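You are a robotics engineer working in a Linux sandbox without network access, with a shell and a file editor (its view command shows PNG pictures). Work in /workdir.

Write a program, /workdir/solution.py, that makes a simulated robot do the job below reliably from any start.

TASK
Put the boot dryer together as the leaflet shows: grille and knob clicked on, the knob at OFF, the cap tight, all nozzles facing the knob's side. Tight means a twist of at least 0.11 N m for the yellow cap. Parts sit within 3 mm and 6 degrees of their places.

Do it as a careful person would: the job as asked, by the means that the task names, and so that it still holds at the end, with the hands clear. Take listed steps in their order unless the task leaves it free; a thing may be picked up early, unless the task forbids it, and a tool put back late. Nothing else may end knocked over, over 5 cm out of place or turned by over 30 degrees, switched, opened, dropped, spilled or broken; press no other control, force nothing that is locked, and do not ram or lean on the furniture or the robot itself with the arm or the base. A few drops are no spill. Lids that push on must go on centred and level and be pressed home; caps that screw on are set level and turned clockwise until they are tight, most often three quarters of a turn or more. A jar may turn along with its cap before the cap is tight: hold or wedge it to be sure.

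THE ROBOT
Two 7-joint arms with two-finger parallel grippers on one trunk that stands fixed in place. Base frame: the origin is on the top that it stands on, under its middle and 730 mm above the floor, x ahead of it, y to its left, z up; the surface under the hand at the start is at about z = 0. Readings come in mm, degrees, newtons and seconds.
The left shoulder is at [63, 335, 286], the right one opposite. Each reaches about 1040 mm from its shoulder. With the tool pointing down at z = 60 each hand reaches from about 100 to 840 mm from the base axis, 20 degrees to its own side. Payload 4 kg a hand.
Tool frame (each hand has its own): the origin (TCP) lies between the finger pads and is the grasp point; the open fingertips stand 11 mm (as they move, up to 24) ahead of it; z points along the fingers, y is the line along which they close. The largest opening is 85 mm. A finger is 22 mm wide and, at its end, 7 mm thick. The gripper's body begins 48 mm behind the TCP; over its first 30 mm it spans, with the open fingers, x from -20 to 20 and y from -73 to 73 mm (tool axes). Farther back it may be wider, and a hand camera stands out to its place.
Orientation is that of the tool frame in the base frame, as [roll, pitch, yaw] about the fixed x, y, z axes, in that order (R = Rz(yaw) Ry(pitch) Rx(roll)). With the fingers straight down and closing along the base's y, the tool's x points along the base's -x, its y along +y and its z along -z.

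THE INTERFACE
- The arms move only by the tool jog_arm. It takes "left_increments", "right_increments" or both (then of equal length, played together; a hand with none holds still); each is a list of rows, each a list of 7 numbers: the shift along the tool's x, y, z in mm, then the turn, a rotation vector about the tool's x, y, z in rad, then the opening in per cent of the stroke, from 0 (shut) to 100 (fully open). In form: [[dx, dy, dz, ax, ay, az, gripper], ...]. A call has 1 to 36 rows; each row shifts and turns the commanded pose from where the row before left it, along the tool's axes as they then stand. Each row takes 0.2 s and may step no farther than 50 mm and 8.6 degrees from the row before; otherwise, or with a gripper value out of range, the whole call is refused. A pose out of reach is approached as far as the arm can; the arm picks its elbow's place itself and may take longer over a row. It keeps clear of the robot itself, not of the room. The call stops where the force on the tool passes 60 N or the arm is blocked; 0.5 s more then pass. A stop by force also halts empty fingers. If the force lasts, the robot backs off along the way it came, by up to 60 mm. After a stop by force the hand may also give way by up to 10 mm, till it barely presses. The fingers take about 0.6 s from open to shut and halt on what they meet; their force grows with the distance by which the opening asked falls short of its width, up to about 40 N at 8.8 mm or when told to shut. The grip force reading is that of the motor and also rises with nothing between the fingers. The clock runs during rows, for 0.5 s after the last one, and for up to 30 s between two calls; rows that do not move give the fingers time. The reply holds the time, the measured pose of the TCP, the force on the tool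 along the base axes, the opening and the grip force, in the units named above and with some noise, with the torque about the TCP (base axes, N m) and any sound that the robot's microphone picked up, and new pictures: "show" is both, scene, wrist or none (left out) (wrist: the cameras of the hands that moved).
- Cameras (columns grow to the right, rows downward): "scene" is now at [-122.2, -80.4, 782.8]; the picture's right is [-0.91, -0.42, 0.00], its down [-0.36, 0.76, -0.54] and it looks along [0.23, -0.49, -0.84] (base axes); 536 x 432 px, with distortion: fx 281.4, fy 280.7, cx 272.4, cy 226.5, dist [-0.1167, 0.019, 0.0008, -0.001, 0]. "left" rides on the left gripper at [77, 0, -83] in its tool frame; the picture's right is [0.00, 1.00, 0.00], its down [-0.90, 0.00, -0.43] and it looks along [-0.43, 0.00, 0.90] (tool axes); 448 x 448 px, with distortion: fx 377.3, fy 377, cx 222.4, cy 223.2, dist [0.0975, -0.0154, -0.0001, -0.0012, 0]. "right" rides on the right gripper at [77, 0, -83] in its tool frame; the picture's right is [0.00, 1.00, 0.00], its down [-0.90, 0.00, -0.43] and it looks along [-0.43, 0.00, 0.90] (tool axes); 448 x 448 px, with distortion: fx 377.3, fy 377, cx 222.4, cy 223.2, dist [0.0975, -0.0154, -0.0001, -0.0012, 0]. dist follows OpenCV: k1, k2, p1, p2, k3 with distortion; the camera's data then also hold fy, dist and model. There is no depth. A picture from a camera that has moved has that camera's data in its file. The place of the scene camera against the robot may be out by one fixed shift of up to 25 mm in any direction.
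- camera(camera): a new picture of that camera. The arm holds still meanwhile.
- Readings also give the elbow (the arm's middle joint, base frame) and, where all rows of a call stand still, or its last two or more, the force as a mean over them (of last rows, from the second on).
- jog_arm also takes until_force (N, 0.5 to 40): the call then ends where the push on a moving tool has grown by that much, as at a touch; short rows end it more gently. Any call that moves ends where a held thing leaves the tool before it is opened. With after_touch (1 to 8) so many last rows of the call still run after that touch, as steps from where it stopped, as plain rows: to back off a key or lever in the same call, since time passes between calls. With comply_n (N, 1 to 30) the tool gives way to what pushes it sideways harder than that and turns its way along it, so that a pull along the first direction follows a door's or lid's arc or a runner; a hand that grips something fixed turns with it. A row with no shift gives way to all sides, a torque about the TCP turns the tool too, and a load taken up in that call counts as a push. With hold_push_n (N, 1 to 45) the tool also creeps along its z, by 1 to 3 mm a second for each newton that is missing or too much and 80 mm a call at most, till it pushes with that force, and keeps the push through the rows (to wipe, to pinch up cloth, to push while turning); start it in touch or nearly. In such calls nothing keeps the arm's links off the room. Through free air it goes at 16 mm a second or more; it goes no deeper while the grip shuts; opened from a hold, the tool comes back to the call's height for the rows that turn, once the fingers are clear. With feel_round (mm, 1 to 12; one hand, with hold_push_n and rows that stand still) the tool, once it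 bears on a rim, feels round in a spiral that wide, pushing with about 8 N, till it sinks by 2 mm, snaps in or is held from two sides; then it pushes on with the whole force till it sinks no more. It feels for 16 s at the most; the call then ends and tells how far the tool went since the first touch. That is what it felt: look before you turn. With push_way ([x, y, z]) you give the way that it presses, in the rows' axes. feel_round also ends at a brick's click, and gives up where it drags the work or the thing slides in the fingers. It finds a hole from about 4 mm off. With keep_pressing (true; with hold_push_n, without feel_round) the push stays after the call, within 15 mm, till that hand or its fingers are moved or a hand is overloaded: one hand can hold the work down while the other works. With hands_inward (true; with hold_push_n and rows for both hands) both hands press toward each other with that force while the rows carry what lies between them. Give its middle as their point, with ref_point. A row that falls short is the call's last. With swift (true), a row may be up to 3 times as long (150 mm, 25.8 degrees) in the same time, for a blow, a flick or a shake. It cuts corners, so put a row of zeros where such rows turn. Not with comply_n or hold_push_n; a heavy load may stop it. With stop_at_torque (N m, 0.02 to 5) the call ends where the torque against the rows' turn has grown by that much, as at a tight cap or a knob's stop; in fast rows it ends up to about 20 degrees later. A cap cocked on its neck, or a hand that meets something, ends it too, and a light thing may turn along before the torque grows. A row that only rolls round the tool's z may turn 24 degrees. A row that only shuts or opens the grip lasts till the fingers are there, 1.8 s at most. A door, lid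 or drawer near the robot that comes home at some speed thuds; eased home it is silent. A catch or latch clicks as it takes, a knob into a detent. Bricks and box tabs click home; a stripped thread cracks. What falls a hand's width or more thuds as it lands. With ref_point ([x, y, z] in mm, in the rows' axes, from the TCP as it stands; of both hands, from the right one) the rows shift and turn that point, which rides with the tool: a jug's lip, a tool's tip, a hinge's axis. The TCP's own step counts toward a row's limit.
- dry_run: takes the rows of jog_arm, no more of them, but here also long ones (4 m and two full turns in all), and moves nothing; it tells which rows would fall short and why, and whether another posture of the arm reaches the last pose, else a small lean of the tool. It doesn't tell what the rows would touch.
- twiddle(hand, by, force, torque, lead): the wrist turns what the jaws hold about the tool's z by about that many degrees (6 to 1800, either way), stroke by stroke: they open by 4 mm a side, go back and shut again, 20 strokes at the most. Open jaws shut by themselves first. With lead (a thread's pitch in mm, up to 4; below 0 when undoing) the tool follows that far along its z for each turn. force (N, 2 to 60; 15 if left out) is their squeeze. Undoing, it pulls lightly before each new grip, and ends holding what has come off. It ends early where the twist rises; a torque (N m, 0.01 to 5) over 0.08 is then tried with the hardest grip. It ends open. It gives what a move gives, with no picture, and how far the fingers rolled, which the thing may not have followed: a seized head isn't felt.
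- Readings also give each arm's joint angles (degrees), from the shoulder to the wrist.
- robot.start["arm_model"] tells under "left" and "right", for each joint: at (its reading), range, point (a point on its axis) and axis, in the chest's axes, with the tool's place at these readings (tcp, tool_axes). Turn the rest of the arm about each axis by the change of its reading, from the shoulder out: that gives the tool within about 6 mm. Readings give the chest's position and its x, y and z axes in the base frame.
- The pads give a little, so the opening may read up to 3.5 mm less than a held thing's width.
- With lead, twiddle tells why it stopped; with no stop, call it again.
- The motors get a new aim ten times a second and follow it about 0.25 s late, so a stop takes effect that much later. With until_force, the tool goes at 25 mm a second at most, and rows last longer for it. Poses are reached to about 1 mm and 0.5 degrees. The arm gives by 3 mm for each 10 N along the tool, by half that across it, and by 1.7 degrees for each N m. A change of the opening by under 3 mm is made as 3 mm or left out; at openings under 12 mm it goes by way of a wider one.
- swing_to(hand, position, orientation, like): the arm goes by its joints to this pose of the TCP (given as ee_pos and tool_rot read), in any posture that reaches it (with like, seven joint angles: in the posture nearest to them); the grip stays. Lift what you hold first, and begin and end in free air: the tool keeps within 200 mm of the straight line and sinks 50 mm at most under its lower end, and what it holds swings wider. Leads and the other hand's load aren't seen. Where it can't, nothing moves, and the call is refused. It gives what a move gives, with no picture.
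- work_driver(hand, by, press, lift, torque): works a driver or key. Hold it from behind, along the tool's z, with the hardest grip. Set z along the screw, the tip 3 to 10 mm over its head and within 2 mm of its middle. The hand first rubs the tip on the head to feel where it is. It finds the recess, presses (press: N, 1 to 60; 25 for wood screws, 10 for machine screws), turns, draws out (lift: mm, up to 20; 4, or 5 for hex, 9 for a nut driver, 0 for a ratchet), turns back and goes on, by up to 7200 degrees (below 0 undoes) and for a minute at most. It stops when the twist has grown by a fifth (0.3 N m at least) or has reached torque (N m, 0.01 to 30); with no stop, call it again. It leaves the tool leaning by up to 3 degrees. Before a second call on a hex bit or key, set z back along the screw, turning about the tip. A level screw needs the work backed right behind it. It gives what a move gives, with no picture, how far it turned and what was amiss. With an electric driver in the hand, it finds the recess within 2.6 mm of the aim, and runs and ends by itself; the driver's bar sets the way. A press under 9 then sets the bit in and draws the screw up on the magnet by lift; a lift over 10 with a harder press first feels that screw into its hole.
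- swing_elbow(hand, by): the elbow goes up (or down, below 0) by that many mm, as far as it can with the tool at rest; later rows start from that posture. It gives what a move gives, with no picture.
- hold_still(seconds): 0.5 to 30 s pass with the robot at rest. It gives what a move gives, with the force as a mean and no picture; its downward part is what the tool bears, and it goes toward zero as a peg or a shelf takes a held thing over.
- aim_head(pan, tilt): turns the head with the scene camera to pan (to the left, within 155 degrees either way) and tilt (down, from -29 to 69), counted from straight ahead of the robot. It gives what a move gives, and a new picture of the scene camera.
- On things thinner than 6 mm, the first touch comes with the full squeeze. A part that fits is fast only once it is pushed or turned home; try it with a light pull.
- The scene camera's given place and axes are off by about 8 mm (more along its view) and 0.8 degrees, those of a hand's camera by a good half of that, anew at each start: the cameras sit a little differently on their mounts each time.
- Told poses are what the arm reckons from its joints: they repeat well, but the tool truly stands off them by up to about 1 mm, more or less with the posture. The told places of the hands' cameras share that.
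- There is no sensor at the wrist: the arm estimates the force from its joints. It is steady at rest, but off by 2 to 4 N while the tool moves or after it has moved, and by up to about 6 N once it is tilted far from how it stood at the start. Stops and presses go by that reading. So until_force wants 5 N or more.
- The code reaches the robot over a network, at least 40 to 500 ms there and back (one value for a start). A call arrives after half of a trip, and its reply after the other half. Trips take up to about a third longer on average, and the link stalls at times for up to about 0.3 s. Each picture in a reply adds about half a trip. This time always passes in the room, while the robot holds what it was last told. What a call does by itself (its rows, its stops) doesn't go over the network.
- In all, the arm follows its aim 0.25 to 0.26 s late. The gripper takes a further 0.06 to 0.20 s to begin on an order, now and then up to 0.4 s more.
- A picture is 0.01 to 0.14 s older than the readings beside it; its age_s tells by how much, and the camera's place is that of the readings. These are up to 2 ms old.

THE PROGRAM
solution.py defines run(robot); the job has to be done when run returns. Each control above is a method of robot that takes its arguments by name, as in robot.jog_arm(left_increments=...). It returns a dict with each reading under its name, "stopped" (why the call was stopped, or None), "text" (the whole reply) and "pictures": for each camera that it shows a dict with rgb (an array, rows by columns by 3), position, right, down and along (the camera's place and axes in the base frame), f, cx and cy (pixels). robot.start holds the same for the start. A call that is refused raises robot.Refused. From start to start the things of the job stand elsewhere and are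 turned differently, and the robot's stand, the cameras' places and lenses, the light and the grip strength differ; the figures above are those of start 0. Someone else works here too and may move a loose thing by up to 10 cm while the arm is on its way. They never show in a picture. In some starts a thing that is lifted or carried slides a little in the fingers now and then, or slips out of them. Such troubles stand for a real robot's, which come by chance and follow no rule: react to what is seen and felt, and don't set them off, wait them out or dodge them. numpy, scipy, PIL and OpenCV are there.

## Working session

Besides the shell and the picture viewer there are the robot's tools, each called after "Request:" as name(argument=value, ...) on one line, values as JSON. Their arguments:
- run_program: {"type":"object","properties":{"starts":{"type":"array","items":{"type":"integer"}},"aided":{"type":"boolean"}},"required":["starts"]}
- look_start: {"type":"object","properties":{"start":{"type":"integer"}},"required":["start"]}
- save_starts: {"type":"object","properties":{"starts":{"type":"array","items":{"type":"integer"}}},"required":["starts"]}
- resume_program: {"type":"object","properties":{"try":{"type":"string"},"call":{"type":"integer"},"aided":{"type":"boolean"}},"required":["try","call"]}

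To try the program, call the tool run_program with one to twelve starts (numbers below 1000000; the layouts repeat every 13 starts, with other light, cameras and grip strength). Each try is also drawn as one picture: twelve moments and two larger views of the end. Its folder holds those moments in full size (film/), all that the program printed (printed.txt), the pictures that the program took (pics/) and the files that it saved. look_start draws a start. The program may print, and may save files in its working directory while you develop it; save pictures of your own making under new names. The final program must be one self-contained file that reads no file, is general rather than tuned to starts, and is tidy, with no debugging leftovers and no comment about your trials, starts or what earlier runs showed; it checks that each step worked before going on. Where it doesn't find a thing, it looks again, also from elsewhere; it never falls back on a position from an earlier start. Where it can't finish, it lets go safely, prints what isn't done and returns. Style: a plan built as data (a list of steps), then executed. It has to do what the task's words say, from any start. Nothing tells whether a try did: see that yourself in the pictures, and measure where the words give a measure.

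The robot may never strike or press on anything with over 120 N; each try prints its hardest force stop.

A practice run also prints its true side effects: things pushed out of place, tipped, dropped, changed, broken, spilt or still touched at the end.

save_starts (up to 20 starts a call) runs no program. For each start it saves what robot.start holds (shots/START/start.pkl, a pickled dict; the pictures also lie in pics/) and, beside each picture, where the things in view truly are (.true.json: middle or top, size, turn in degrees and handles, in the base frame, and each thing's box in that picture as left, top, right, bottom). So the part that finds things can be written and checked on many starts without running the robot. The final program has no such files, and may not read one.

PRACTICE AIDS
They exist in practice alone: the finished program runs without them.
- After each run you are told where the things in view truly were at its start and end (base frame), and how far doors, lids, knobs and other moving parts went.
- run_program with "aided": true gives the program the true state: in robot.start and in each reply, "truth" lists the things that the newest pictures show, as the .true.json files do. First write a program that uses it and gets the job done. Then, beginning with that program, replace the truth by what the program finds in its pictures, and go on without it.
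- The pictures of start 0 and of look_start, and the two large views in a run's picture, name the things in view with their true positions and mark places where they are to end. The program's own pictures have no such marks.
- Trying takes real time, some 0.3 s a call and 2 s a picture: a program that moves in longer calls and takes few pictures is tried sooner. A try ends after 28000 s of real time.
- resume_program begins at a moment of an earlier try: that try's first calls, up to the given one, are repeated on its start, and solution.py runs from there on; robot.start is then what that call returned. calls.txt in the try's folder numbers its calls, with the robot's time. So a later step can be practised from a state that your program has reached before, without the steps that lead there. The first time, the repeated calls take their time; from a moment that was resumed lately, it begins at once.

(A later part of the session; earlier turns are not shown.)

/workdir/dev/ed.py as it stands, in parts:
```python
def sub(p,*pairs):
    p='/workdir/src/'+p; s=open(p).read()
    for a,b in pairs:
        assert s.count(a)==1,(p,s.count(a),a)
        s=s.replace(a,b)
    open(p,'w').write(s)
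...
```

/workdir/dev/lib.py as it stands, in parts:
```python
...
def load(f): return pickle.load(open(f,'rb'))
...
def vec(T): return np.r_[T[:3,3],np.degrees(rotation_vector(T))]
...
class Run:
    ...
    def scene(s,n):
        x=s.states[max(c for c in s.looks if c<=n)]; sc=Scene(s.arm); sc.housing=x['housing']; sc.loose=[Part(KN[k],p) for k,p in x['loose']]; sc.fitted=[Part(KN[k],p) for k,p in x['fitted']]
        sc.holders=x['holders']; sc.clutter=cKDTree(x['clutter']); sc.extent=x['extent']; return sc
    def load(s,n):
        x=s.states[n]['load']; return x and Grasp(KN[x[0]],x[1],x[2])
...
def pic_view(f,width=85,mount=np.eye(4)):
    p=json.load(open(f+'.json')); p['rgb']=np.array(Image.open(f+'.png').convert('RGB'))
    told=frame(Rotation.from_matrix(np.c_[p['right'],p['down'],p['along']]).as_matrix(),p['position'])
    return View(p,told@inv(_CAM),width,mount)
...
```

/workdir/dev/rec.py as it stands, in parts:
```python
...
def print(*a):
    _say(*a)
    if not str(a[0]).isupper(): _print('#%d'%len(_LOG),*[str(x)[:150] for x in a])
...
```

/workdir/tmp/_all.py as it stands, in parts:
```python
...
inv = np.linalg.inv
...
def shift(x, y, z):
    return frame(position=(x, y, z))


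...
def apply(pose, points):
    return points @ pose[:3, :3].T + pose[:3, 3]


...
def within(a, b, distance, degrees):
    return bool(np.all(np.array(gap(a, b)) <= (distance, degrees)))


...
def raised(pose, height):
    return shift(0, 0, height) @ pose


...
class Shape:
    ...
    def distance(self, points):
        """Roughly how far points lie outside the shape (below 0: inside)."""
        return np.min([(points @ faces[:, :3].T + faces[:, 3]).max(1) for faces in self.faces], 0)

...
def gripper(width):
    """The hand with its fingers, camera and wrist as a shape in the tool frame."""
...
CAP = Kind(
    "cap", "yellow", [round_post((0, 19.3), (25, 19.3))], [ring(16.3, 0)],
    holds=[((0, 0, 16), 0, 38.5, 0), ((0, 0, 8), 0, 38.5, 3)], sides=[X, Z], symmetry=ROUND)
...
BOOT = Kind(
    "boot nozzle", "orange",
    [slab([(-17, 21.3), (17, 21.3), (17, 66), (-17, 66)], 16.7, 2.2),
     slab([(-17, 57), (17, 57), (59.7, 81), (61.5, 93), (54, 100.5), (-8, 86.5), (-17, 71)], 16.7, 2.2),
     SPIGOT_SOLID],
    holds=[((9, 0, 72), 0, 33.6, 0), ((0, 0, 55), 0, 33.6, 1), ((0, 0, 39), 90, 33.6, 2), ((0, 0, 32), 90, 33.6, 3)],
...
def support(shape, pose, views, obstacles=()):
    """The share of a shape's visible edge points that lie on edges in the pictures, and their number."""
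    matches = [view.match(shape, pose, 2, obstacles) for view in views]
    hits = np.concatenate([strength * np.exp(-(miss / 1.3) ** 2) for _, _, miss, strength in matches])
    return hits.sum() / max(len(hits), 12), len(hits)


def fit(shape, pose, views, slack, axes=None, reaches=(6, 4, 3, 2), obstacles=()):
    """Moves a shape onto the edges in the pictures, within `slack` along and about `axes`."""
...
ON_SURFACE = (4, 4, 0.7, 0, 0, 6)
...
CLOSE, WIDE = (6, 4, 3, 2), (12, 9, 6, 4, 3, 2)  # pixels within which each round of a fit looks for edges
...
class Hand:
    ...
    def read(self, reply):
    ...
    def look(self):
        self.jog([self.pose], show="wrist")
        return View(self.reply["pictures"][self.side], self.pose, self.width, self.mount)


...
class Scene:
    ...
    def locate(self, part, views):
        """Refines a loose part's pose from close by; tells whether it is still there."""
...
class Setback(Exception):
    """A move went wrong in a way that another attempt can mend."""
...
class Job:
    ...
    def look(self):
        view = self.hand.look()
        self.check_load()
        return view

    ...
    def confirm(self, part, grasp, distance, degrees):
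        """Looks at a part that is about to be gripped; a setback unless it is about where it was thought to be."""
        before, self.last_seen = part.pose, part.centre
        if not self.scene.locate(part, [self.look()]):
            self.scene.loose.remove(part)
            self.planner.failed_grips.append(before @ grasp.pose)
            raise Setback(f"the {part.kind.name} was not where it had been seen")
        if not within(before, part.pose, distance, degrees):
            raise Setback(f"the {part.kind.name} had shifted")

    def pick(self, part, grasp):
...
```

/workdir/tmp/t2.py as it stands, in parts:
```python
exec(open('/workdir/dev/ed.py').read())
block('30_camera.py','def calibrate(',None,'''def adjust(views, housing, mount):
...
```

```bash
cd /workdir && cat src/10_geometry*; cat src/20_kit*
```

```text
"""Assembles the boot dryer with the right arm, guided by its hand camera.

Every part is modelled as a few convex solids. The models are matched to the edges in the
pictures (to find parts, to see how they sit in the fingers and to check that they are seated)
and serve as obstacles for planning grasps and paths. Lengths are in mm, poses are 4 x 4 matrices.
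"""
import functools
import itertools
from dataclasses import dataclass, field

import cv2
import numpy as np
from scipy.ndimage import gaussian_filter1d
from scipy.spatial import ConvexHull, cKDTree
from scipy.spatial.transform import Rotation

# ---------------------------------------------------------------- poses

X, Y, Z = np.eye(3)
inv = np.linalg.inv
norm = np.linalg.norm


def frame(rotation=np.eye(3), position=(0, 0, 0)):
    pose = np.eye(4)
    pose[:3, :3], pose[:3, 3] = rotation, position
    return pose


def shift(x, y, z):
    return frame(position=(x, y, z))


def turn(axis, degrees):
    return frame(cv2.Rodrigues(np.radians(degrees) * np.asarray(axis, float))[0])


def nudge(step):
    """The pose for a shift (mm) followed by a rotation vector (degrees)."""
    return frame(turn(step[3:], 1)[:3, :3], step[:3])


def apply(pose, points):
    return points @ pose[:3, :3].T + pose[:3, 3]


def rotation_vector(pose):
    return Rotation.from_matrix(pose[:3, :3]).as_rotvec()


def gap(a, b):
    """Distance and angle (degrees) between two poses."""
    cosine = (np.sum(a[:3, :3] * b[:3, :3]) - 1) / 2
    return norm(a[:3, 3] - b[:3, 3]), np.degrees(np.arccos(np.clip(cosine, -1, 1)))


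def within(a, b, distance, degrees):
    return bool(np.all(np.array(gap(a, b)) <= (distance, degrees)))


def angle(a, b):
    return np.degrees(np.arccos(np.clip(a @ b / norm(a) / norm(b), -1, 1)))


def between(a, b, step, degrees):
    """Evenly spaced poses on the straight way from a (left out) to b."""
    distance, swing = gap(a, b)
    count = int(max(1, np.ceil(distance / step), np.ceil(swing / degrees)))
    axis = rotation_vector(inv(a) @ b)
    return [frame(a[:3, :3] @ cv2.Rodrigues(axis * t)[0], a[:3, 3] + t * (b[:3, 3] - a[:3, 3]))
            for t in np.arange(1, count + 1) / count]


def respaced(poses, step, degrees):
    """A path (less its first pose) with its poses as far apart as the limits allow."""
    fine = [pose for a, b in zip(poses, poses[1:]) for pose in between(a, b, step / 4, degrees / 4)]
    kept = [poses[0]]
    for pose, following in zip(fine, fine[1:]):
        if not within(kept[-1], following, step, degrees):
            kept.append(pose)
    return kept[1:] + poses[-1:]


def raised(pose, height):
    return shift(0, 0, height) @ pose


def lifted(pose, height):
    """The pose, raised to a height if it lies below it."""
    return raised(pose, max(0, height - pose[2, 3]))


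def backed(tool, distance):
    return tool @ shift(0, 0, -distance)


def spins(count):
    return [turn(Z, 360 * index / count) for index in range(count)]


def pointing_down(position, yaw=0, tilt=0):
    """Tool pose with the camera on the side `yaw`; `tilt` leans the wrist to that side."""
    return shift(*position) @ turn(Z, yaw) @ turn(Y, tilt) @ turn(X, 180)


# ---------------------------------------------------------------- shapes

def box(x, y, z):
    return np.array(list(itertools.product(x, y, z)), float)


def square(*levels):
    """Corners of a square post; each level is (height, half width, corner bevel)."""
    return np.array([(sx * a, sy * b, z) for z, half, bevel in levels
                     for a, b in ((half, half - bevel), (half - bevel, half))
                     for sx in (-1, 1) for sy in (-1, 1)], float)


def ring(radius, z, centre=(0, 0), sides=24):
    angles = np.arange(sides) * 2 * np.pi / sides
    radius = radius * 2 / (1 + np.cos(np.pi / sides))
    return np.c_[centre[0] + radius * np.cos(angles), centre[1] + radius * np.sin(angles), np.full(sides, z)]


def round_post(*levels, centre=(0, 0)):
    """Corners of a round post; each level is (height, radius)."""
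    return np.vstack([ring(radius, z, centre) for z, radius in levels])


def rectangle(x, y, z, length, width):
    return np.array([(x + a * length / 2, y + b * width / 2, z) for a, b in ((-1, -1), (1, -1), (1, 1), (-1, 1))])


def slab(profile, half, bevel):
    """A convex x-z profile (anticlockwise) drawn out along y, with bevelled edges."""
    profile = np.array(profile, float)
    ahead = np.roll(profile, -1, 0) - profile
    ahead /= norm(ahead, axis=1, keepdims=True)
    behind = -np.roll(ahead, 1, 0)
    sine = np.abs(ahead[:, 0] * behind[:, 1] - ahead[:, 1] * behind[:, 0])[:, None]
    inner = profile + bevel * (ahead + behind) / sine
    normals = np.c_[ahead[:, 1], -ahead[:, 0]]
    layers = [(inner, half), (inner + bevel * normals, half - bevel),
              (inner + bevel * np.roll(normals, 1, 0), half - bevel)]
    return np.array([(x, side * y, z) for points, y in layers for x, z in points for side in (-1, 1)])


def along(a, b, spacing):
    count = max(1, round(norm(b - a) / spacing))
    return a + (np.arange(count)[:, None] + 0.5) / count * (b - a)


class Shape:
    """A union of convex solids, with sample points along their edges and along marks on its top or foot."""

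    def __init__(self, solids, marks=(), spacing=6):
        self.solids, self.corners = solids, np.vstack(solids)
        low, high = self.corners.min(0), self.corners.max(0)
        self.centre = (low + high) / 2
        self.radius = norm(self.corners - self.centre, axis=1).max()
        hulls = [ConvexHull(corners) for corners in solids]
        self.faces = [np.unique(hull.equations.round(4), axis=0) for hull in hulls]
        rows = [row for index, hull in enumerate(hulls) for row in self._edge_rows(hull, index, spacing)]
        for outline in marks:
            facing = Z if outline[0, 2] > low[2] else -Z
            for a, b in zip(outline, np.roll(outline, -1, 0)):
                rows += [(point, (b - a) / norm(b - a), facing, facing, True) for point in along(a, b, spacing)]
        self.points, self.tangents, self.left, self.right, self.sharp = map(np.array, zip(*rows))
        self.skin = np.vstack([self._skin(hull, 1.5 * spacing) for hull in hulls])

    def _edge_rows(self, hull, index, spacing):
        """Samples of a solid's bare edges: point, tangent, the two faces' normals, and whether it is sharp."""
        others = self.faces[:index] + self.faces[index + 1:]
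        for i, neighbours in enumerate(hull.neighbors):
            for corner, j in enumerate(neighbours):
                left, right = hull.equations[i, :3], hull.equations[j, :3]
                if j < i or left @ right > 0.9999:
                    continue
                a, b = hull.points[np.delete(hull.simplices[i], corner)]
                for point in along(a, b, spacing):
                    if all((faces[:, :3] @ point + faces[:, 3]).max() > 0.2 for faces in others):
                        yield point, (b - a) / norm(b - a), left, right, left @ right < 0.3

    @staticmethod
    def _skin(hull, spacing):
        """The corners, and points spread over the surface."""
        points = []
        for a, b, c in hull.points[hull.simplices]:
            n = int(max(norm(a - b), norm(b - c), norm(c - a)) / spacing) + 1
            points += [a + (b - a) * i / n + (c - a) * j / n for i in range(n + 1) for j in range(n + 1 - i)]
        points = np.array(points)
        keep = np.unique((points / spacing).round(), axis=0, return_index=True)[1]
        return np.vstack([hull.points[hull.vertices], points[keep]])

    def resting(self, side):
        """The pose in which the shape lies over the origin on the face that looks toward `side`."""
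        normals = ConvexHull(self.corners).equations[:, :3]
        down = normals[np.argmax(normals @ side)]
        rotation = Rotation.align_vectors([-Z, X], [down, Z + 0.01 * X], [1e6, 1])[0].as_matrix()
        return self.grounded(frame(rotation))

    def grounded(self, rotation):
        """The pose in which the shape, so turned, touches the table over the origin."""
        pose = rotation @ shift(*-self.centre)
        return raised(pose, -apply(pose, self.corners)[:, 2].min())

    def distance(self, points):
        """Roughly how far points lie outside the shape (below 0: inside)."""
        return np.min([(points @ faces[:, :3].T + faces[:, 3]).max(1) for faces in self.faces], 0)

    def hides(self, points, eye, margin=-0.15):
        """Which points the shape, grown by a margin, hides from the eye."""
        hidden = np.zeros(len(points), bool)
        for faces in self.faces:
            near = points @ faces[:, :3].T + faces[:, 3] - margin
            far = faces[:, :3] @ eye + faces[:, 3] - margin
            with np.errstate(divide="ignore", invalid="ignore"):
                crossing = near / (near - far)
            enter = np.where(near > 0, np.where(far > 0, 2, crossing), 0).max(1)
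            leave = np.where((far > 0) & (near <= 0), crossing, 1).min(1)
            hidden |= enter < leave
        return hidden

    def showing(self, eye):
        """Which edge samples lie on the outline, or on a sharp edge that faces the eye."""
        left = eye @ self.left.T > np.sum(self.points * self.left, 1)
        right = eye @ self.right.T > np.sum(self.points * self.right, 1)
        return (left != right) | (left & self.sharp)


# ---------------------------------------------------------------- the gripper

CAMERA_PLACE, CAMERA_AXIS = np.array([77, 0, -83.0]), np.array([-0.431, 0, 0.902])


def fingertip(width):
    """How far the fingertips stand ahead of the TCP at an opening."""
    return 57 * np.sqrt(1 - ((width / 2 - 5) / 57) ** 2) - 32.8


@functools.lru_cache(maxsize=None)
def gripper(width):
    """The hand with its fingers, camera and wrist as a shape in the tool frame."""
    inner, tip = width / 2, fingertip(width)
    finger = [box((-11, 11), (inner, inner + 6), (tip - 38, tip)),
              box((-11, 11), (inner + 1, inner + 12), (tip - 40, tip - 12)),
              np.array([(x, y, z) for x in (-19, 19) for y, z in (
                  (inner + 1, tip - 41), (inner + 15, tip - 37), (inner + 10, tip - 55), (25, -80), (10, -75))]),
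              np.array([(x, y, z) for x in (-12, 12) for y, z in (
                  (inner + 15, tip - 37), (inner + 31, tip - 49), (65 + inner / 5, -58 - 0.6 * inner),
                  (63 + inner / 5, -70 - 0.6 * inner), (30, -92))])]
    return Shape(finger + [corners * (1, -1, 1) for corners in finger]
                 + [box((-20, 20), (-36, 36), (-85, -50)), round_post((-85, 38), (-140, 47), (-340, 47)),
                    box((35, 102), (-16, 16), (-125, -84)), box((30, 85), (-48, 48), (-185, -135))], spacing=7)


# ---------------------------------------------------------------- the kit
# A part's frame has its origin in the middle of its foot, z up and x toward the knob's side.

DECK = 64
SPIGOT = 20
DUCT_RISE = 70
IN_HOLDER = 6
ROUND = 24
SOCKETS = [(-45, y) for y in (-125, -45, 45, 125)]
RECESS, NECK, SHAFT = (38, -90), (38, 15), (38, 105)
SPIGOT_SOLID = square((0, 11.8, 0), (4.3, 14.25, 0), (SPIGOT + 3, 14.25, 0))


@dataclass(eq=False)
class Kind:
    """A sort of thing.

    holds: (point, heading of the fingers' plane, width, cost) for each place to grip it.
    sides: directions that may point down when it has fallen over.
    leans: angles about y at which it can be let go and still come down on its foot.
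    symmetry: how many turns about z look alike; `reversible` if it has no top and bottom.
    spigot: it stands in a holder at first. pointer: its mark tells its heading.
    core: points inside it at which its colour is checked.
    """
    name: str
    colour: str
    solids: list
    marks: list = field(default_factory=list)
    holds: list = field(default_factory=list)
    sides: list = field(default_factory=list)
    leans: tuple = (0,)
    symmetry: int = 1
    reversible: bool = False
    spigot: bool = False
    pointer: bool = False
    core: np.ndarray = None

    def __post_init__(self):
        self.shape = Shape(self.solids, self.marks, 5)
        self.rough = Shape(self.solids, self.marks, max(14, self.shape.radius / 6))
        self.height = self.shape.corners[:, 2].max()
        self.flip = shift(0, 0, self.height) @ turn(Y, 180)
        self.alike = spins(1 if self.pointer else self.symmetry)
        if self.reversible:
            self.alike += [spin @ self.flip for spin in self.alike]
        if self.spigot:
            self.holds += [((0, 0, 9), heading, 28.5, 5) for heading in (0, 90)[:2 if self.symmetry == 1 else 1]]
        if self.core is None:
            core = self.shape.centre + 0.6 * (self.rough.skin - self.shape.centre)
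            core = core[self.shape.distance(core) < -1]
            self.core = core[np.linspace(0, len(core) - 1, 8).astype(int)]
        self.upright = shift(0, 0, IN_HOLDER * self.spigot)
        self.fallen = [self.shape.resting(side) for side in self.sides]
        leaning = [self.shape.grounded(turn(Y, tilt) @ turn(Z, roll)) for tilt in range(18, 180, 24)
                   for roll in np.arange(0, 360 / self.symmetry, 24 / np.sin(np.radians(tilt)))]
        self.rests = {"standing": [self.upright], "fallen": [np.eye(4)] + self.fallen, "leaning": leaning}

    def grasps(self):
        """The ways to grip it: from all round each hold, with a deep or a shallow bite."""
        headings = np.arange(0, 360, 15) if self.pointer else (0,) if self.symmetry > 1 else (0, 180)
        return [Grasp(self, pointing_down(point, heading + more, tilt) @ shift(0, 0, bite - fingertip(width)),
                      width, cost + (10 - bite) / 4)
                for point, heading, width, cost in self.holds for more in headings
                for tilt in range(-180, 180, 10) for bite in (10, 5, 0)]


@dataclass(eq=False)
class Grasp:
    """The tool's pose in a part's frame, and the opening when it holds the part."""
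    kind: Kind
    pose: np.ndarray
    width: float
    cost: float = 0

    @property
    def opening(self):
        return min(85, round(self.width + 14))

    def passes(self):
        """Whether the open hand can get there without touching the part."""
        skin = gripper(self.opening).skin
        return all(self.kind.rough.distance(apply(backed(self.pose, way), skin)).min() > 2 for way in range(0, 50, 3))


HOUSING = Kind(
    "housing", "dark",
    [np.vstack([ring(15, z, (x, y), 16) for x in (-70, 70) for y in (-145, 145) for z in (0, DECK)]),
     round_post((DECK - 2, 15.2), (75.5, 15.2), centre=NECK)],
    [rectangle(x, y, DECK, 29.3, 29.3) for x, y in SOCKETS]
    + [rectangle(*RECESS, DECK, 51, 73.2), ring(11.6, 75.5, NECK, 16)],
    core=np.vstack([box((0, 68), (-145, -25, 60, 145), [DECK - 4]), box([-68], (-85, 85), [DECK - 4])]))
FILTER = Kind(
    "filter", "white", [box((-23.3, 23.3), (-34.3, 34.3), (0, 15))],
    holds=[((0, 0, 17), 90, 47, 0), ((0, 0, 17), 0, 69, 2)], sides=[X, Y], symmetry=2, reversible=True)
GRILLE = Kind(
    "grille", "blue",
    [slab([(-29.1, 6), (29.1, 6), (29.1, 9), (-29.1, 9)], 40.1, 0.7), box((-24.5, 24.5), (-35.5, 35.5), (0, 7)),
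     slab([(-6, 6.2), (6, 6.2), (6, 23), (-6, 23)], 20, 1.6)],
    [rectangle(x, 7.55 * row, 9, 14, 3.6) for x in (-16.1, 16.1) for row in (-4, 4)],
    holds=[((0, 0, 21), 90, 12, 0), ((0, 25, 8), 90, 58, 4), ((0, -25, 8), 90, 58, 4),
           *(((x, 0, 7), 0, 80, 5) for x in (-12, 0, 12))],
    sides=[Z, (0.55, 0, 0.83)], leans=(0, 40, 55), symmetry=2)
CAPSULE = Kind(
    "capsule", "green", [round_post((0, 9), (2, 11), (40, 11), (42, 9))],
    holds=[((0, 0, 38), 0, 22, 0), ((0, 0, 30), 0, 22, 0.5)], sides=[X], symmetry=ROUND, reversible=True)
CAP = Kind(
    "cap", "yellow", [round_post((0, 19.3), (25, 19.3))], [ring(16.3, 0)],
    holds=[((0, 0, 16), 0, 38.5, 0), ((0, 0, 8), 0, 38.5, 3)], sides=[X, Z], symmetry=ROUND)
KNOB = Kind(
    "knob", "white", [round_post((0, 16.7), (17.5, 16.7))], [ring(3, 0, sides=12)],
    holds=[((0, 0, 14), 0, 33.5, 0), ((0, 0, 4), 0, 33.5, 3)], sides=[X, Z], symmetry=ROUND, pointer=True)
DUCT = Kind(
    "duct", "grey", [square((SPIGOT, 17.4, 1.8), (SPIGOT + DUCT_RISE, 17.4, 1.8)), SPIGOT_SOLID],
    [rectangle(0, 0, SPIGOT + DUCT_RISE, 29, 29)],
    holds=[((0, 0, 72), 0, 35, 0), ((0, 0, 55), 0, 35, 1), ((0, 0, 38), 0, 35, 2)],
    sides=[X, Z], symmetry=4, spigot=True)
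SHOE = Kind(
    "shoe nozzle", "blue",
    [slab([(-17, 20.7), (17, 20.7), (17, 101), (12.5, 105.5), (4.5, 103.5), (-17, 50.5)], 16.7, 2.2), SPIGOT_SOLID],
    holds=[((5, 0, 74), 0, 33.6, 0), ((0, 0, 55), 0, 33.6, 1), ((0, 0, 40), 90, 33.6, 2)],
    sides=[Y, -Y, X, -X, (-0.93, 0, 0.38)], spigot=True)
BOOT = Kind(
    "boot nozzle", "orange",
    [slab([(-17, 21.3), (17, 21.3), (17, 66), (-17, 66)], 16.7, 2.2),
     slab([(-17, 57), (17, 57), (59.7, 81), (61.5, 93), (54, 100.5), (-8, 86.5), (-17, 71)], 16.7, 2.2),
     SPIGOT_SOLID],
    holds=[((9, 0, 72), 0, 33.6, 0), ((0, 0, 55), 0, 33.6, 1), ((0, 0, 39), 90, 33.6, 2), ((0, 0, 32), 90, 33.6, 3)],
    sides=[Y, -Y, -X, (0.86, 0, -0.51), (-0.22, 0, 0.98)], spigot=True)
HOLDER = Shape([box((-40, 40), (-38, 38), (-IN_HOLDER, SPIGOT))], spacing=14)
STOCK = {BOOT: 2, GRILLE: 1, SHOE: 2, CAPSULE: 1, CAP: 1, DUCT: 6, KNOB: 1, FILTER: 1}
```

```bash
cd /workdir && cat > tmp/b6.py <<'E'
exec(open('dev/lib.py').read())
H,m,P=pickle.load(open('tmp/b.pkl','rb'))
b=P[0]
V=[pic_view('runs/041_start56/pics/%03d_right'%n,52,m) for n in (146,152)]
cap=fit(CAP.shape,shift(285,-347,0),V,ON_SURFACE,None,WIDE); print(vec(cap),support(CAP.shape,cap,V))
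tool=V[1].tool
for h in range(0,130,8):
    print(h, 'cap',round(BOOT.shape.distance(apply(inv(b)@raised(cap,h),CAP.shape.skin)).min(),1),'rough',round(BOOT.rough.distance(apply(inv(b)@raised(cap,h),CAP.rough.skin)).min(),1),'hand',round(BOOT.shape.distance(apply(inv(b)@raised(tool,h),gripper(38).skin)).min(),1))
E
python3 tmp/b6.py; cat src/50_arm*
```

```text
[ 277.45 -347.59   -0.06    0.      0.      5.62] (np.float64(0.8017422664685808), 90)
0 cap 33.5 rough 33.5 hand 17.1
8 cap 33.5 rough 33.5 hand 15.9
16 cap 33.5 rough 33.5 hand 13.6
24 cap 28.2 rough 28.2 hand 10.7
32 cap 21.3 rough 21.3 hand 8.9
40 cap 14.3 rough 14.3 hand 5.9
48 cap 7.3 rough 7.3 hand 5.1
56 cap 0.4 rough 0.4 hand 6.4
64 cap -6.6 rough -6.6 hand 6.5
72 cap -8.2 rough -8.2 hand 3.9
80 cap -9.5 rough -3.8 hand 1.2
88 cap -10.1 rough -5.7 hand -0.3
96 cap -9.2 rough -9.2 hand 1.5
104 cap -1.7 rough -1.7 hand 5.9
112 cap 6.0 rough 6.0 hand 13.3
120 cap 13.8 rough 13.8 hand 20.7
128 cap 21.6 rough 21.6 hand 28.3

# ---------------------------------------------------------------- the arm

class Arm:
    """Kinematics of one arm, from the model in the start readings."""

    def __init__(self, start, side):
        model = start["arm_model"][side]
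        chest = frame(np.array(start["chest axes"]).T, start["chest position"])
        self.rest = np.array(model["at"])
        self.low, self.high = np.array(model["range"]).T
        self.joints = apply(chest, np.array(model["point"]))
        self.axes = np.array(model["axis"]) @ chest[:3, :3].T
        self.axes /= norm(self.axes, axis=1, keepdims=True)
        self.tool = chest @ frame(Rotation.from_matrix(np.array(model["tool_axes"]).T).as_matrix(), model["tcp"])
        self.shoulder = np.r_[self.joints[0, :2], self.joints[1, 2]]
        self.upper = norm(self.joints[3] - self.joints[1])
        self.fore = norm(self.joints[5] - self.joints[3])
        self.hand = norm(self.tool[:3, 3] - self.joints[5])

    def forward(self, angles):
        """The tool's pose, the joints' places and their axes at these joint angles."""
        turns = Rotation.from_rotvec(self.axes * np.radians(angles - self.rest)[:, None]).as_matrix()
        rotation, offset, joints, axes = np.eye(3), np.zeros(3), np.empty((7, 3)), np.empty((7, 3))
        for i in range(7):
            joints[i], axes[i] = rotation @ self.joints[i] + offset, rotation @ self.axes[i]
            rotation = rotation @ turns[i]
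            offset = joints[i] - rotation @ self.joints[i]
        return frame(rotation, offset) @ self.tool, joints, axes

    def track(self, angles, pose, moving=np.ones(7), rounds=4):
        """Joint angles for a pose by least motion, as the robot picks them; None if out of reach."""
        for _ in range(rounds + 1):
            tool, joints, axes = self.forward(angles)
            error = np.r_[(pose[:3, 3] - tool[:3, 3]) / 1000, tool[:3, :3] @ rotation_vector(inv(tool) @ pose)]
            if norm(error) < 1e-3:
                return angles
            jacobian = np.r_[np.cross(axes, tool[:3, 3] - joints).T / 1000, axes.T] * moving
            step = np.degrees(jacobian.T @ np.linalg.solve(jacobian @ jacobian.T + 1e-5 * np.eye(6), error))
            angles = angles + step * min(1, 25 / np.abs(step).max())
        return None

    def room(self, angles):
        """Degrees left to the nearest joint limit; a nearly straight elbow or wrist counts as one.

        The elbow's bend is the same in every posture, so it can go closer to its limit than the rest.
        """
        above = (self.high - angles) * (1, 1, 1, 3, 1, 1, 1)
        return min((angles - self.low).min(), above.min(), angles[3] - 10, abs(angles[5]) - 10)

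    def posture(self, pose):
        """Elbow-up joint angles of the right arm for a pose, or None."""
        wrist = pose[:3, 3] - self.hand * pose[:3, 2] - self.shoulder
        span = norm(wrist)
        cosine = (span ** 2 - self.upper ** 2 - self.fore ** 2) / (2 * self.upper * self.fore)
        if not -0.85 < cosine < 0.995:
            return None
        bend = np.arccos(cosine)
        heading = np.degrees(np.arctan2(wrist[1], wrist[0]))
        lean = np.arccos(wrist[2] / span) - np.arctan2(self.fore * np.sin(bend), self.upper + self.fore * cosine)
        local = turn(Y, -np.degrees(lean + bend)) @ turn(Z, -heading) @ pose @ turn(Z, 180)
        sideways = np.degrees(np.arctan2(local[1, 2], local[0, 2]))
        pitch = np.degrees(np.arccos(np.clip(local[2, 2], -1, 1)))
        roll = turn(Y, -pitch) @ turn(Z, -sideways) @ local
        seed = np.array([heading, np.degrees(lean), 0, np.degrees(bend), -sideways, pitch,
                         -np.degrees(np.arctan2(roll[1, 0], roll[0, 0]))])
        angles = self.track(seed, pose, np.array([1, 1, 0, 1, 1, 1, 1]), 12)
        return None if angles is None else (angles + 180) % 360 - 180

    def follow(self, angles, poses):
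        """Joint angles along a path of poses, or None where a joint would run out."""
        trail, least = [], min(2.0, self.room(angles) - 0.5)
        for pose in poses:
            angles = self.track(angles, pose)
            if angles is None or self.room(angles) < least:
                return None
            trail.append(angles)
        return trail


class Hand:
    """Sends one hand's moves to the robot and keeps its latest readings."""

    def __init__(self, robot, side):
        self.robot, self.side = robot, side
        self.arm = Arm(robot.start, side)
        self.opening = 85.0
        self.mount = np.eye(4)
        self.clicked = False
        self.read(robot.start)

    def read(self, reply):
        self.reply = reply
        rotation = Rotation.from_euler("xyz", reply[self.side + "_tool_rot"], degrees=True).as_matrix()
        self.pose = frame(rotation, reply[self.side + "_ee_pos"])
        self.angles = np.array(reply[self.side + "_joint angles"], float)
        self.width = reply[self.side + "_gripper_width"]
        self.clicked |= "snap" in str(reply.get("heard"))
        return reply["stopped"]

    def call(self, control, **arguments):
        return self.read(getattr(self.robot, control)(**arguments))

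    def jog(self, poses, **options):
        """Moves through poses, one a row; returns why the robot stopped, or None."""
        steps = [inv(a) @ b for a, b in zip([self.pose] + poses, poses)]
        rows = [[*map(float, step[:3, 3]), *map(float, rotation_vector(step)), float(self.opening / 0.85)]
                for step in steps]
        for first in range(0, len(rows), 36):
            stopped = self.call("jog_arm", **{self.side + "_increments": rows[first:first + 36]}, **options)
            if stopped:
                return stopped
        return None

    def go(self, pose, step=35, degrees=7, **options):
        return self.jog(between(self.pose, pose, step, degrees), **options)

    def grip(self, opening):
        self.opening = float(np.clip(opening, 0, 85))
        self.jog([self.pose] * 2)

    def swing(self, pose, angles):
        orientation = Rotation.from_matrix(pose[:3, :3]).as_euler("xyz", degrees=True)
        return self.call("swing_to", hand=self.side, position=pose[:3, 3].tolist(),
                         orientation=orientation.tolist(), like=angles.tolist())

    def look(self):
        self.jog([self.pose], show="wrist")
        return View(self.reply["pictures"][self.side], self.pose, self.width, self.mount)
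```

```bash
cd /workdir && cat dev/ed.py dev/build.sh dev/resume.py; ls dev src; cat > tmp/e.py <<'E'
exec(open('dev/ed.py').read())
sub('80_job',
('''        if not self.scene.locate(part, [self.look()]):
            self.scene.loose.remove(part)
            self.planner.failed_grips.append(before @ grasp.pose)
            raise Setback(f"the {part.kind.name} was not where it had been seen")
        if not within(before, part.pose, distance, degrees):
            raise Setback(f"the {part.kind.name} had shifted")
''','''        if not (self.scene.locate(part, [self.look()]) and within(before, part.pose, distance, degrees)):
            self.scene.loose.remove(part)
            self.planner.failed_grips.append(before @ grasp.pose)
            raise Setback(f"the {part.kind.name} was not where it had been seen")
'''))
E
echo
```

```text
def sub(p,*pairs):
    p='/workdir/src/'+p; s=open(p).read()
    for a,b in pairs:
        assert s.count(a)==1,(p,s.count(a),a)
        s=s.replace(a,b)
    open(p,'w').write(s)
def block(p,a,b,new):
    p='/workdir/src/'+p; s=open(p).read(); i=s.index(a); j=s.index(b,i+1) if b else len(s)
    open(p,'w').write(s[:i]+new+s[j:])
#!/bin/bash
# dev/build.sh [final | inj 'python settings']
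cd /workdir
if [ "$1" = final ]; then cat src/*.py > solution.py
elif [ "$1" = inj ]; then (cat src/*.py dev/rec.py; echo 'DROP={}; MOVE=0; SEED=""; RARE={}'; echo "$2"; cat dev/inj.py) > solution.py
else cat src/*.py dev/rec.py > solution.py; fi
python3 -m py_compile solution.py && wc -l solution.py
# python3 dev/resume.py RUN CALL STEP_TITLE_PART x y NSTEPS : builds a solution.py that goes on from that moment
exec(open('/workdir/dev/lib.py').read())
import base64,subprocess
nm,call,title,x,y,n=sys.argv[1:7]; R=Run(nm); call=int(call)
st=R.states[min(c for c in R.looks if c>call)]
data=pickle.dumps(dict(model={k:R.start[k] for k in('arm_model','chest axes','chest position')},st={k:(v.tolist() if isinstance(v,np.ndarray) else v) for k,v in st.items()}))
subprocess.run(['/workdir/dev/build.sh'])
open('/workdir/solution.py','a').write('''
import base64
_D=pickle.loads(base64.b64decode(%r))
_i=next(i for i,s in enumerate(PLAN) if %r in s.title and not any(within(shift(*s.place),p,1,1) for k,p in _D['st']['fitted'])); PLAN=PLAN[_i:_i+%s]
_init=Job.__init__
def _ninit(self,robot):
    robot.start={**robot.start,**_D['model']}; _init(self,robot); x=_D['st']; sc=self.scene; KN={k.name:k for k in STOCK}
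    self.hand.mount=np.array(x['mount']); sc.housing=np.array(x['housing']); sc.loose=[Part(KN[k],p) for k,p in x['loose']]; sc.fitted=[Part(KN[k],p) for k,p in x['fitted']]
    sc.holders=list(x['holders']); sc.emptied=[h for h in sc.holders if all(gap(h,p.pose)[0]>25 for p in sc.loose)]; sc.clutter=cKDTree(np.array(x['clutter']).reshape(-1,2)); sc.extent=x['extent']
    self.last_seen=np.array([%s,%s,0.]); self.hand.opening=0
Job.__init__=_ninit
'''%(base64.b64encode(data),title,n,x,y))
dev:
base.py
build.sh
crop.py
e1.py
e2.py
ed.py
inj.py
kin.py
lib.py
margins.py
mont.py
par.sh
rec.py
resume.py
vis0.py
x1.py
x2.py
x3.py
x4.py
x_common.py

src:
10_geometry.py
20_kit.py
30_camera.py
40_find.py
50_arm.py
60_scene.py
70_planner.py
80_job.py
```

```bash
cd /workdir && sed -i "s/sub('80_job',/sub('80_job.py',/" tmp/e.py && python3 tmp/e.py && dev/build.sh
```

```text
2009 solution.py
```

Request:
run_program(starts=[56])

```text
start 56: the program ran to its end; ended at 783 s after 433 calls; force stops 0; side effects: none; picture: runs/042_start56/film.png
truly, at the start (base frame, mm): fan housing middle [212.0, -582.0, 38.0], turned 100.0 degrees; air duct middle [270.0, -961.0, 51.0], turned 108.0 degrees; air duct middle [194.0, -985.0, 51.0], turned 108.0 degrees; air duct middle [248.0, -892.0, 51.0], turned 108.0 degrees; air duct middle [172.0, -917.0, 51.0], turned 108.0 degrees; air duct middle [226.0, -824.0, 51.0], turned 108.0 degrees; air duct middle [150.0, -848.0, 51.0], turned 108.0 degrees; orange boot nozzle middle [230.0, -354.0, 56.0], turned 95.0 degrees; blue shoe nozzle middle [200.0, -288.0, 59.0], turned 95.0 degrees; orange boot nozzle middle [217.0, -218.0, 56.0], turned 95.0 degrees; blue shoe nozzle middle [188.0, -153.0,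 59.0], turned 95.0 degrees; white filter middle [383.0, -936.0, 8.0], turned 120.0 degrees; green scent capsule middle [368.0, -390.0, 21.0], turned 94.0 degrees; blue grille middle [389.0, -795.0, 12.0], turned 65.0 degrees; yellow cap middle [309.0, -267.0, 13.0], turned 60.0 degrees; timer knob middle [295.0, -171.0, 9.0], turned 161.0 degrees
truly, at the end (base frame, mm): fan housing middle [211.0, -582.0, 38.0], turned 99.0 degrees; air duct middle [146.0, -467.0, 160.0], turned 10.0 degrees; air duct middle [186.0, -713.0, 160.0], turned 99.0 degrees; air duct middle [173.0, -634.0, 90.0], turned 99.0 degrees; air duct middle [186.0, -713.0, 90.0], turned 100.0 degrees; air duct middle [146.0, -467.0, 90.0], turned 99.0 degrees; air duct middle [159.0, -545.0, 90.0], turned 99.0 degrees; orange boot nozzle middle [208.0, -709.0, 235.0], turned 99.0 degrees; blue shoe nozzle middle [174.0, -633.0, 168.0], turned 99.0 degrees; orange boot nozzle middle [168.0, -463.0, 235.0], turned 100.0 degrees; blue shoe nozzle middle [160.0, -545.0, 168.0], turned 99.0 degrees; blue grille middle [263.0, -665.0, 71.0], turned 100.0 degrees; yellow cap middle [246.0, -561.0, 78.0], turned -4.0 degrees; timer knob middle [231.0, -473.0, 75.0], turned 99.0 degrees; red side board middle [390.0, 70.0, 43.0], turned 90.0 degrees; red side board middle [336.0, 70.0, 43.0], turned 90.0 degrees
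#35 Trying again to lay the filter in the recess: the filter was not where it had been seen.
#433 The boot dryer is put together.
cpu 48 MB 187
```

```bash
cd /workdir && ls runs/042_start56/pics | grep right.png | head -50| tr '\n' ' '; python3 - <<'E'
exec(open('dev/lib.py').read())
R=Run('042_start56'); print(R.looks[:50])
E
head -60 runs/042_start56/calls.txt | tr '\n' ';'; wc -l runs/04[12]_start56/calls.txt; sed -n '100,156p' runs/041_start56/calls.txt | tr '\n' ';'; cat runs/041_start56/pics/146_right.json; cat dev/rec.py
```

```text
000_right.png 008_right.png 010_right.png 013_right.png 015_right.png 018_right.png 021_right.png 024_right.png 026_right.png 032_right.png 035_right.png 041_right.png 045_right.png 051_right.png 054_right.png 058_right.png 061_right.png 068_right.png 075_right.png 078_right.png 084_right.png 086_right.png 093_right.png 101_right.png 104_right.png 116_right.png 123_right.png 131_right.png 135_right.png 143_right.png 145_right.png 152_right.png 160_right.png 162_right.png 171_right.png 173_right.png 184_right.png 186_right.png 193_right.png 200_right.png 204_right.png 211_right.png 215_right.png 222_right.png 229_right.png 231_right.png 237_right.png 239_right.png 245_right.png 252_right.png [6, 8, 10, 12, 14, 16, 18, 20, 24, 26, 30, 33, 38, 40, 43, 45, 51, 57, 60, 65, 67, 73, 80, 83, 93, 99, 106, 110, 117, 119, 125, 132, 134, 142, 144, 154, 156, 162, 169, 173, 179, 183, 189, 196, 198, 203, 205, 211, 218, 222]
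1 1.3 s jog_arm;2 4.0 s jog_arm;3 5.1 s jog_arm;4 13.9 s swing_to;5 15.2 s jog_arm;6 16.1 s jog_arm;7 18.3 s jog_arm;8 19.1 s jog_arm;9 21.2 s jog_arm;10 21.9 s jog_arm;11 23.9 s jog_arm;12 24.7 s jog_arm;13 27.2 s jog_arm;14 27.9 s jog_arm;15 30.2 s jog_arm;16 30.9 s jog_arm;17 43.2 s jog_arm;18 43.9 s jog_arm;19 47.0 s jog_arm;20 47.7 s jog_arm;21 49.2 s jog_arm;22 55.0 s swing_to;23 56.4 s jog_arm;24 57.2 s jog_arm;25 60.2 s jog_arm;26 61.0 s jog_arm;27 85.6 s jog_arm;28 93.8 s swing_to;29 97.2 s jog_arm;30 97.9 s jog_arm;31 99.0 s jog_arm;32 101.5 s jog_arm;33 102.3 s jog_arm;34 103.6 s jog_arm;35 105.5 s jog_arm;36 106.9 s jog_arm;37 108.8 s jog_arm;38 109.5 s jog_arm;39 113.6 s jog_arm;40 114.3 s jog_arm;41 122.2 s jog_arm;42 123.4 s jog_arm;43 124.2 s jog_arm;44 132.0 s jog_arm;45 132.7 s jog_arm;46 133.7 s jog_arm;47 136.3 s jog_arm;48 137.3 s jog_arm;49 138.2 s jog_arm;50 139.2 s jog_arm;51 139.9 s jog_arm;52 141.9 s jog_arm;53 143.6 s jog_arm;54 147.1 s jog_arm;55 148.1 s jog_arm;56 149.0 s jog_arm;57 149.8 s jog_arm;58 151.4 s jog_arm;59 152.4 s jog_arm;60 153.2 s jog_arm;  475 runs/041_start56/calls.txt
  433 runs/042_start56/calls.txt
  908 total
100 199.5 s jog_arm;101 200.6 s jog_arm;102 202.6 s jog_arm;103 203.4 s jog_arm;104 207.7 s jog_arm;105 208.5 s jog_arm;106 209.7 s jog_arm;107 212.2 s jog_arm;108 213.2 s jog_arm;109 214.1 s jog_arm;110 215.1 s jog_arm;111 215.9 s jog_arm;112 216.9 s jog_arm;113 218.8 s jog_arm;114 220.2 s jog_arm;115 224.6 s jog_arm;116 225.4 s jog_arm;117 229.2 s jog_arm;118 230.0 s jog_arm;119 233.8 s jog_arm;120 234.6 s jog_arm;121 240.4 s jog_arm;122 241.2 s jog_arm;123 242.2 s jog_arm;124 244.8 s jog_arm;125 245.7 s jog_arm;126 246.7 s jog_arm;127 247.6 s jog_arm;128 248.4 s jog_arm;129 249.8 s jog_arm;130 251.6 s jog_arm;131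 256.2 s jog_arm;132 260.0 s swing_to;133 263.4 s jog_arm;134 264.4 s jog_arm;135 265.3 s jog_arm;136 266.3 s jog_arm;137 267.1 s jog_arm;138 268.8 s jog_arm;139 269.7 s jog_arm;140 270.6 s jog_arm;141 271.6 s jog_arm;142 272.6 s jog_arm;143 274.9 s jog_arm;144 276.1 s jog_arm;145 278.1 s jog_arm;146 278.8 s jog_arm;147 280.9 s jog_arm;148 281.7 s jog_arm;149 282.9 s jog_arm;150 285.1 s jog_arm;151 286.0 s jog_arm;152 287.0 s jog_arm;153 287.9 s jog_arm;154 289.3 s jog_arm;155 348.5 s twiddle;156 349.5 s jog_arm;{"position": [417.4, -347.0, 157.8], "right": [0.0034, -1.0, -0.0042], "down": [-0.6982, -0.0053, 0.7159], "along": [-0.7159, 0.0006, -0.6982], "f": 377.3, "cx": 222.4, "cy": 223.2, "fy": 377.0, "dist": [0.0975, -0.0154, -0.0001, -0.0012, 0], "model": "radial", "age_s": 0.061}

# ---- development wrapper (not part of the final program)
_plain_run = run
_LOG = []
_NOTES = []
class _Rec:
    def __init__(s, robot):
        s._r=robot; s.start=robot.start; s.Refused=robot.Refused; s.log=_LOG
    def __getattr__(s, name):
        f=getattr(s._r,name)
        def g(**kw):
            try: r=f(**kw)
            except s.Refused as e:
                _keep((name,kw,str(e))); _say('REFUSED',name,e); raise
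            _keep((name,kw,r))
            if r.get('stopped') or r.get('heard'):
                _say(name,'z %.1f'%r['right_ee_pos'][2],str(r.get('stopped'))[:110].replace('stopped in ','').replace(' (right hand)','').split(';')[0],r.get('heard') or '')
            return r
        return g
import pickle
def _keep(e):
    with open('log.pkl','ab') as f: pickle.dump(e,f)
    _LOG.append((e[0],None,{'time':e[2].get('time',0)} if isinstance(e[2],dict) else None))
def _say(*a):
    t=next((r.get('time',0) for n,k,r in reversed(_LOG) if isinstance(r,dict)),0)
    with open('notes.txt','a') as f: f.write('#%d t=%.0f '%(len(_LOG),t)+' '.join(map(str,a))+'\n')
_print=print
def print(*a):
    _say(*a)
    if not str(a[0]).isupper(): _print('#%d'%len(_LOG),*[str(x)[:150] for x in a])
def _v(T): return None if T is None else np.round(np.r_[T[:3,3],np.degrees(rotation_vector(T))],1).tolist()
_STATES=[]
def _wrap(cls,name,show=None):
    f=getattr(cls,name)
    def g(self,*a,**k):
        if show is None:
            _say('>',name,*[getattr(x,'title',None) or getattr(getattr(x,'kind',x),'name','') for x in a]); return f(self,*a,**k)
        return show(self,f,a,k)
    setattr(cls,name,g)
for _n in('carry_out','pick','put','set_aside','search','unwind','look_around','survey','grip_in_place'): _wrap(Job,_n)
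def _tl(self,f,a,k):
    old=self.load.pose; kind=self.load.kind; b0=support(kind.shape,a[0].tool@inv(old),[a[0]])[0]; r=f(self,*a,**k)
    T=a[0].tool@inv(self.load.pose); _say('   load',kind.name,'%.2f->%.2f'%(b0,support(kind.shape,T,[a[0]])[0]),_v(old@inv(self.load.pose))); return r
def _th(self,f,a,k):
    r=f(self,*a,**k); _say('   housing',_v(inv(a[1])@r@a[1])); return r
def _ts(self,f,a,k):
    r=f(self,*a,**k)
    if r is not a[1]: _say('   support',_v(inv(a[1])@r))
    return r
def _lo(self,f,a,k):
    old=a[0].pose; r=f(self,*a,**k); p=a[0]
    _say('   locate',r,'%.2f'%self.judge(p.kind,p.pose,a[1],ON_SURFACE,p)[0],_v(p.pose),'d',np.round(gap(old,p.pose),1)); return r
def _lk(self,f,a,k):
    r=f(self,*a,**k); sc=self.scene
    _STATES.append(dict(call=len(_LOG),mount=self.hand.mount,housing=sc.housing,loose=[(p.kind.name,p.pose) for p in sc.loose],fitted=[(p.kind.name,p.pose) for p in sc.fitted],
        holders=list(sc.holders),clutter=sc.clutter.data,extent=sc.extent,load=self.load and (self.load.kind.name,self.load.pose,self.load.width))); return r
def _ad(self,f,a,k):
    r=f(self,*a,**k); p=a[0]; _say('   found',p.kind.name,_v(p.pose),'%.2f'%self.judge(p.kind,p.pose,a[1],ON_SURFACE,p)[0]); return r
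def _in(self,f,a,k):
    r=f(self,*a,**k); pl=self.housing@a[0].pose
    _say('SEATED',a[0].kind.name,*((None,) if r is None else (1.0,np.round(apply(inv(pl),r[:3,3]),1),round(gap(r,pl)[1],1)))); return r
_wrap(Scene,'inspect',_in)
_wrap(Job,'track_load',_tl); _wrap(Job,'track_housing',_th); _wrap(Job,'track_support',_ts); _wrap(Scene,'locate',_lo); _wrap(Job,'look',_lk); _wrap(Scene,'add',_ad)
def run(robot):
    import time,resource
    rec=_Rec(robot); t=time.process_time()
    try: _plain_run(rec)
    finally:
        pickle.dump((robot.start,None),open('rec.pkl','wb')); pickle.dump(_STATES,open('states.pkl','wb'))
        _print('cpu %.0f'%(time.process_time()-t),'MB',resource.getrusage(0).ru_maxrss//1024)
```

```bash
cd /workdir && awk '{printf "%s:%.1f%s ", $1, $2-p, ($4=="jog_arm"?"":$4); p=$2}' runs/041_start56/calls.txt | tr ' ' '\n' | sed -n '355,475p' | tr '\n' ' '
```

```text
355:1.0 356:0.9 357:3.8 358:1.3 359:2.0 360:0.7 361:4.7 362:0.8 363:1.0 364:2.7 365:1.0 366:1.0 367:0.9 368:0.8 369:1.4 370:1.7 371:3.7 372:0.9 373:1.0 374:1.0 375:0.7 376:1.7 377:0.9 378:1.0 379:0.7 380:1.1 381:0.9 382:1.0 383:3.8 384:1.1 385:1.8 386:0.8 387:3.6 388:0.8 389:1.8 390:0.7 391:1.7 392:2.5 393:1.0 394:0.9 395:1.0 396:0.7 397:1.6 398:1.7 399:1.3 400:0.8 401:1.8 402:0.7 403:1.5 404:2.7 405:1.0 406:1.0 407:0.9 408:0.8 409:1.5 410:1.7 411:1.3 412:0.7 413:1.5 414:2.6 415:1.0 416:1.0 417:1.0 418:0.7 419:1.0 420:1.8 421:1.3 422:0.7 423:1.0 424:2.6 425:1.0 426:0.9 427:1.0 428:0.8 429:1.9 430:1.7 431:5.1 432:1.0 433:0.9 434:1.0 435:0.8 436:1.8 437:1.0 438:0.9 439:0.8 440:1.6 441:1.0 442:0.9 443:1.7 444:5.8 445:1.4 446:1.8 447:0.8 448:5.0 449:0.7 450:1.0 451:2.6 452:0.9 453:1.0 454:1.0 455:0.8 456:1.8 457:1.8 458:4.1 459:1.0 460:0.9 461:1.0 462:0.8 463:1.6 464:1.0 465:0.9 466:0.8 467:1.0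 468:1.0 469:0.9 470:3.9 471:1.1 472:1.8 473:0.8 474:2.0 475:1.9swing_to 
```

```bash
cd /workdir && grep -n "carry_out" runs/042_start56/notes.txt | tail -16; python3 - <<'E'
exec(open('dev/lib.py').read())
R=Run('042_start56'); print(vec(R.mount))
E
```

```text
54:#91 t=203 > carry_out put the capsule in the neck
65:#117 t=240 > carry_out set the cap on the neck
77:#142 t=281 > carry_out screw the cap tight
82:#154 t=353 > carry_out set the knob on the shaft
93:#178 t=395 > carry_out click the knob on
94:#178 t=395 > carry_out turn the knob to OFF
96:#179 t=396 > carry_out plug a duct onto column 4
108:#203 t=435 > carry_out plug a duct onto column 3
119:#229 t=472 > carry_out plug a duct onto column 2
130:#255 t=509 > carry_out plug a duct onto column 1
141:#280 t=544 > carry_out plug a shoe nozzle onto column 2
155:#308 t=588 > carry_out plug a shoe nozzle onto column 3
168:#333 t=627 > carry_out plug a duct onto column 4
181:#357 t=666 > carry_out plug a duct onto column 1
194:#381 t=703 > carry_out plug a boot nozzle onto column 1
207:#405 t=740 > carry_out plug a boot nozzle onto column 4
[ 7.04 11.19 -0.97 -0.6   0.54 -0.06]
```

```bash
cd /workdir && python3 dev/resume.py 042_start56 381 "plug a boot" 0 0 2
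```

```text
2009 solution.py
```

Request:
resume_program(try="041_start56", call=386)

```text
start 56: the program ran to its end; ended at 847 s after 65 calls; force stops 0; side effects: none; picture: runs/043_start56/film.png
truly, at the start (base frame, mm): fan housing middle [212.0, -582.0, 38.0], turned 100.0 degrees; air duct middle [270.0, -961.0, 51.0], turned 108.0 degrees; air duct middle [194.0, -985.0, 51.0], turned 108.0 degrees; air duct middle [248.0, -892.0, 51.0], turned 108.0 degrees; air duct middle [172.0, -917.0, 51.0], turned 108.0 degrees; air duct middle [226.0, -824.0, 51.0], turned 108.0 degrees; air duct middle [150.0, -848.0, 51.0], turned 108.0 degrees; orange boot nozzle middle [230.0, -354.0, 56.0], turned 95.0 degrees; blue shoe nozzle middle [200.0, -288.0, 59.0], turned 95.0 degrees; orange boot nozzle middle [217.0, -218.0, 56.0], turned 95.0 degrees; blue shoe nozzle middle [188.0, -153.0, 59.0], turned 95.0 degrees; white filter middle [383.0, -936.0, 8.0], turned 120.0 degrees; green scent capsule middle [368.0, -390.0, 21.0], turned 94.0 degrees; blue grille middle [389.0, -795.0, 12.0], turned 65.0 degrees; yellow cap middle [309.0, -267.0, 13.0], turned 60.0 degrees; timer knob middle [295.0, -171.0, 9.0], turned 161.0 degrees
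truly, at the end (base frame, mm): fan housing middle [212.0, -582.0, 38.0], turned 100.0 degrees; air duct middle [147.0, -467.0, 160.0], turned 11.0 degrees; air duct middle [189.0, -712.0, 160.0], turned 100.0 degrees; air duct middle [176.0, -633.0, 90.0], turned 100.0 degrees; air duct middle [189.0, -712.0, 90.0], turned 100.0 degrees; air duct middle [147.0, -466.0, 90.0], turned 101.0 degrees; air duct middle [160.0, -545.0, 90.0], turned 99.0 degrees; orange boot nozzle middle [212.0, -708.0, 235.0], turned 100.0 degrees; blue shoe nozzle middle [176.0, -633.0, 168.0], turned 100.0 degrees; orange boot nozzle middle [169.0, -462.0, 235.0], turned 101.0 degrees; blue shoe nozzle middle [160.0, -545.0, 168.0], turned 99.0 degrees; blue grille middle [265.0, -664.0, 71.0], turned 100.0 degrees; yellow cap middle [247.0, -560.0, 78.0], turned 7.0 degrees; timer knob middle [232.0, -472.0, 75.0], turned 100.0 degrees; red side board middle [390.0, 70.0, 43.0], turned 90.0 degrees; red side board middle [336.0, 70.0, 43.0], turned 90.0 degrees
#3 Trying again to plug a boot nozzle onto column 1: the boot nozzle was not where it had been seen.
#65 The boot dryer is put together.
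cpu 26 MB 220
```

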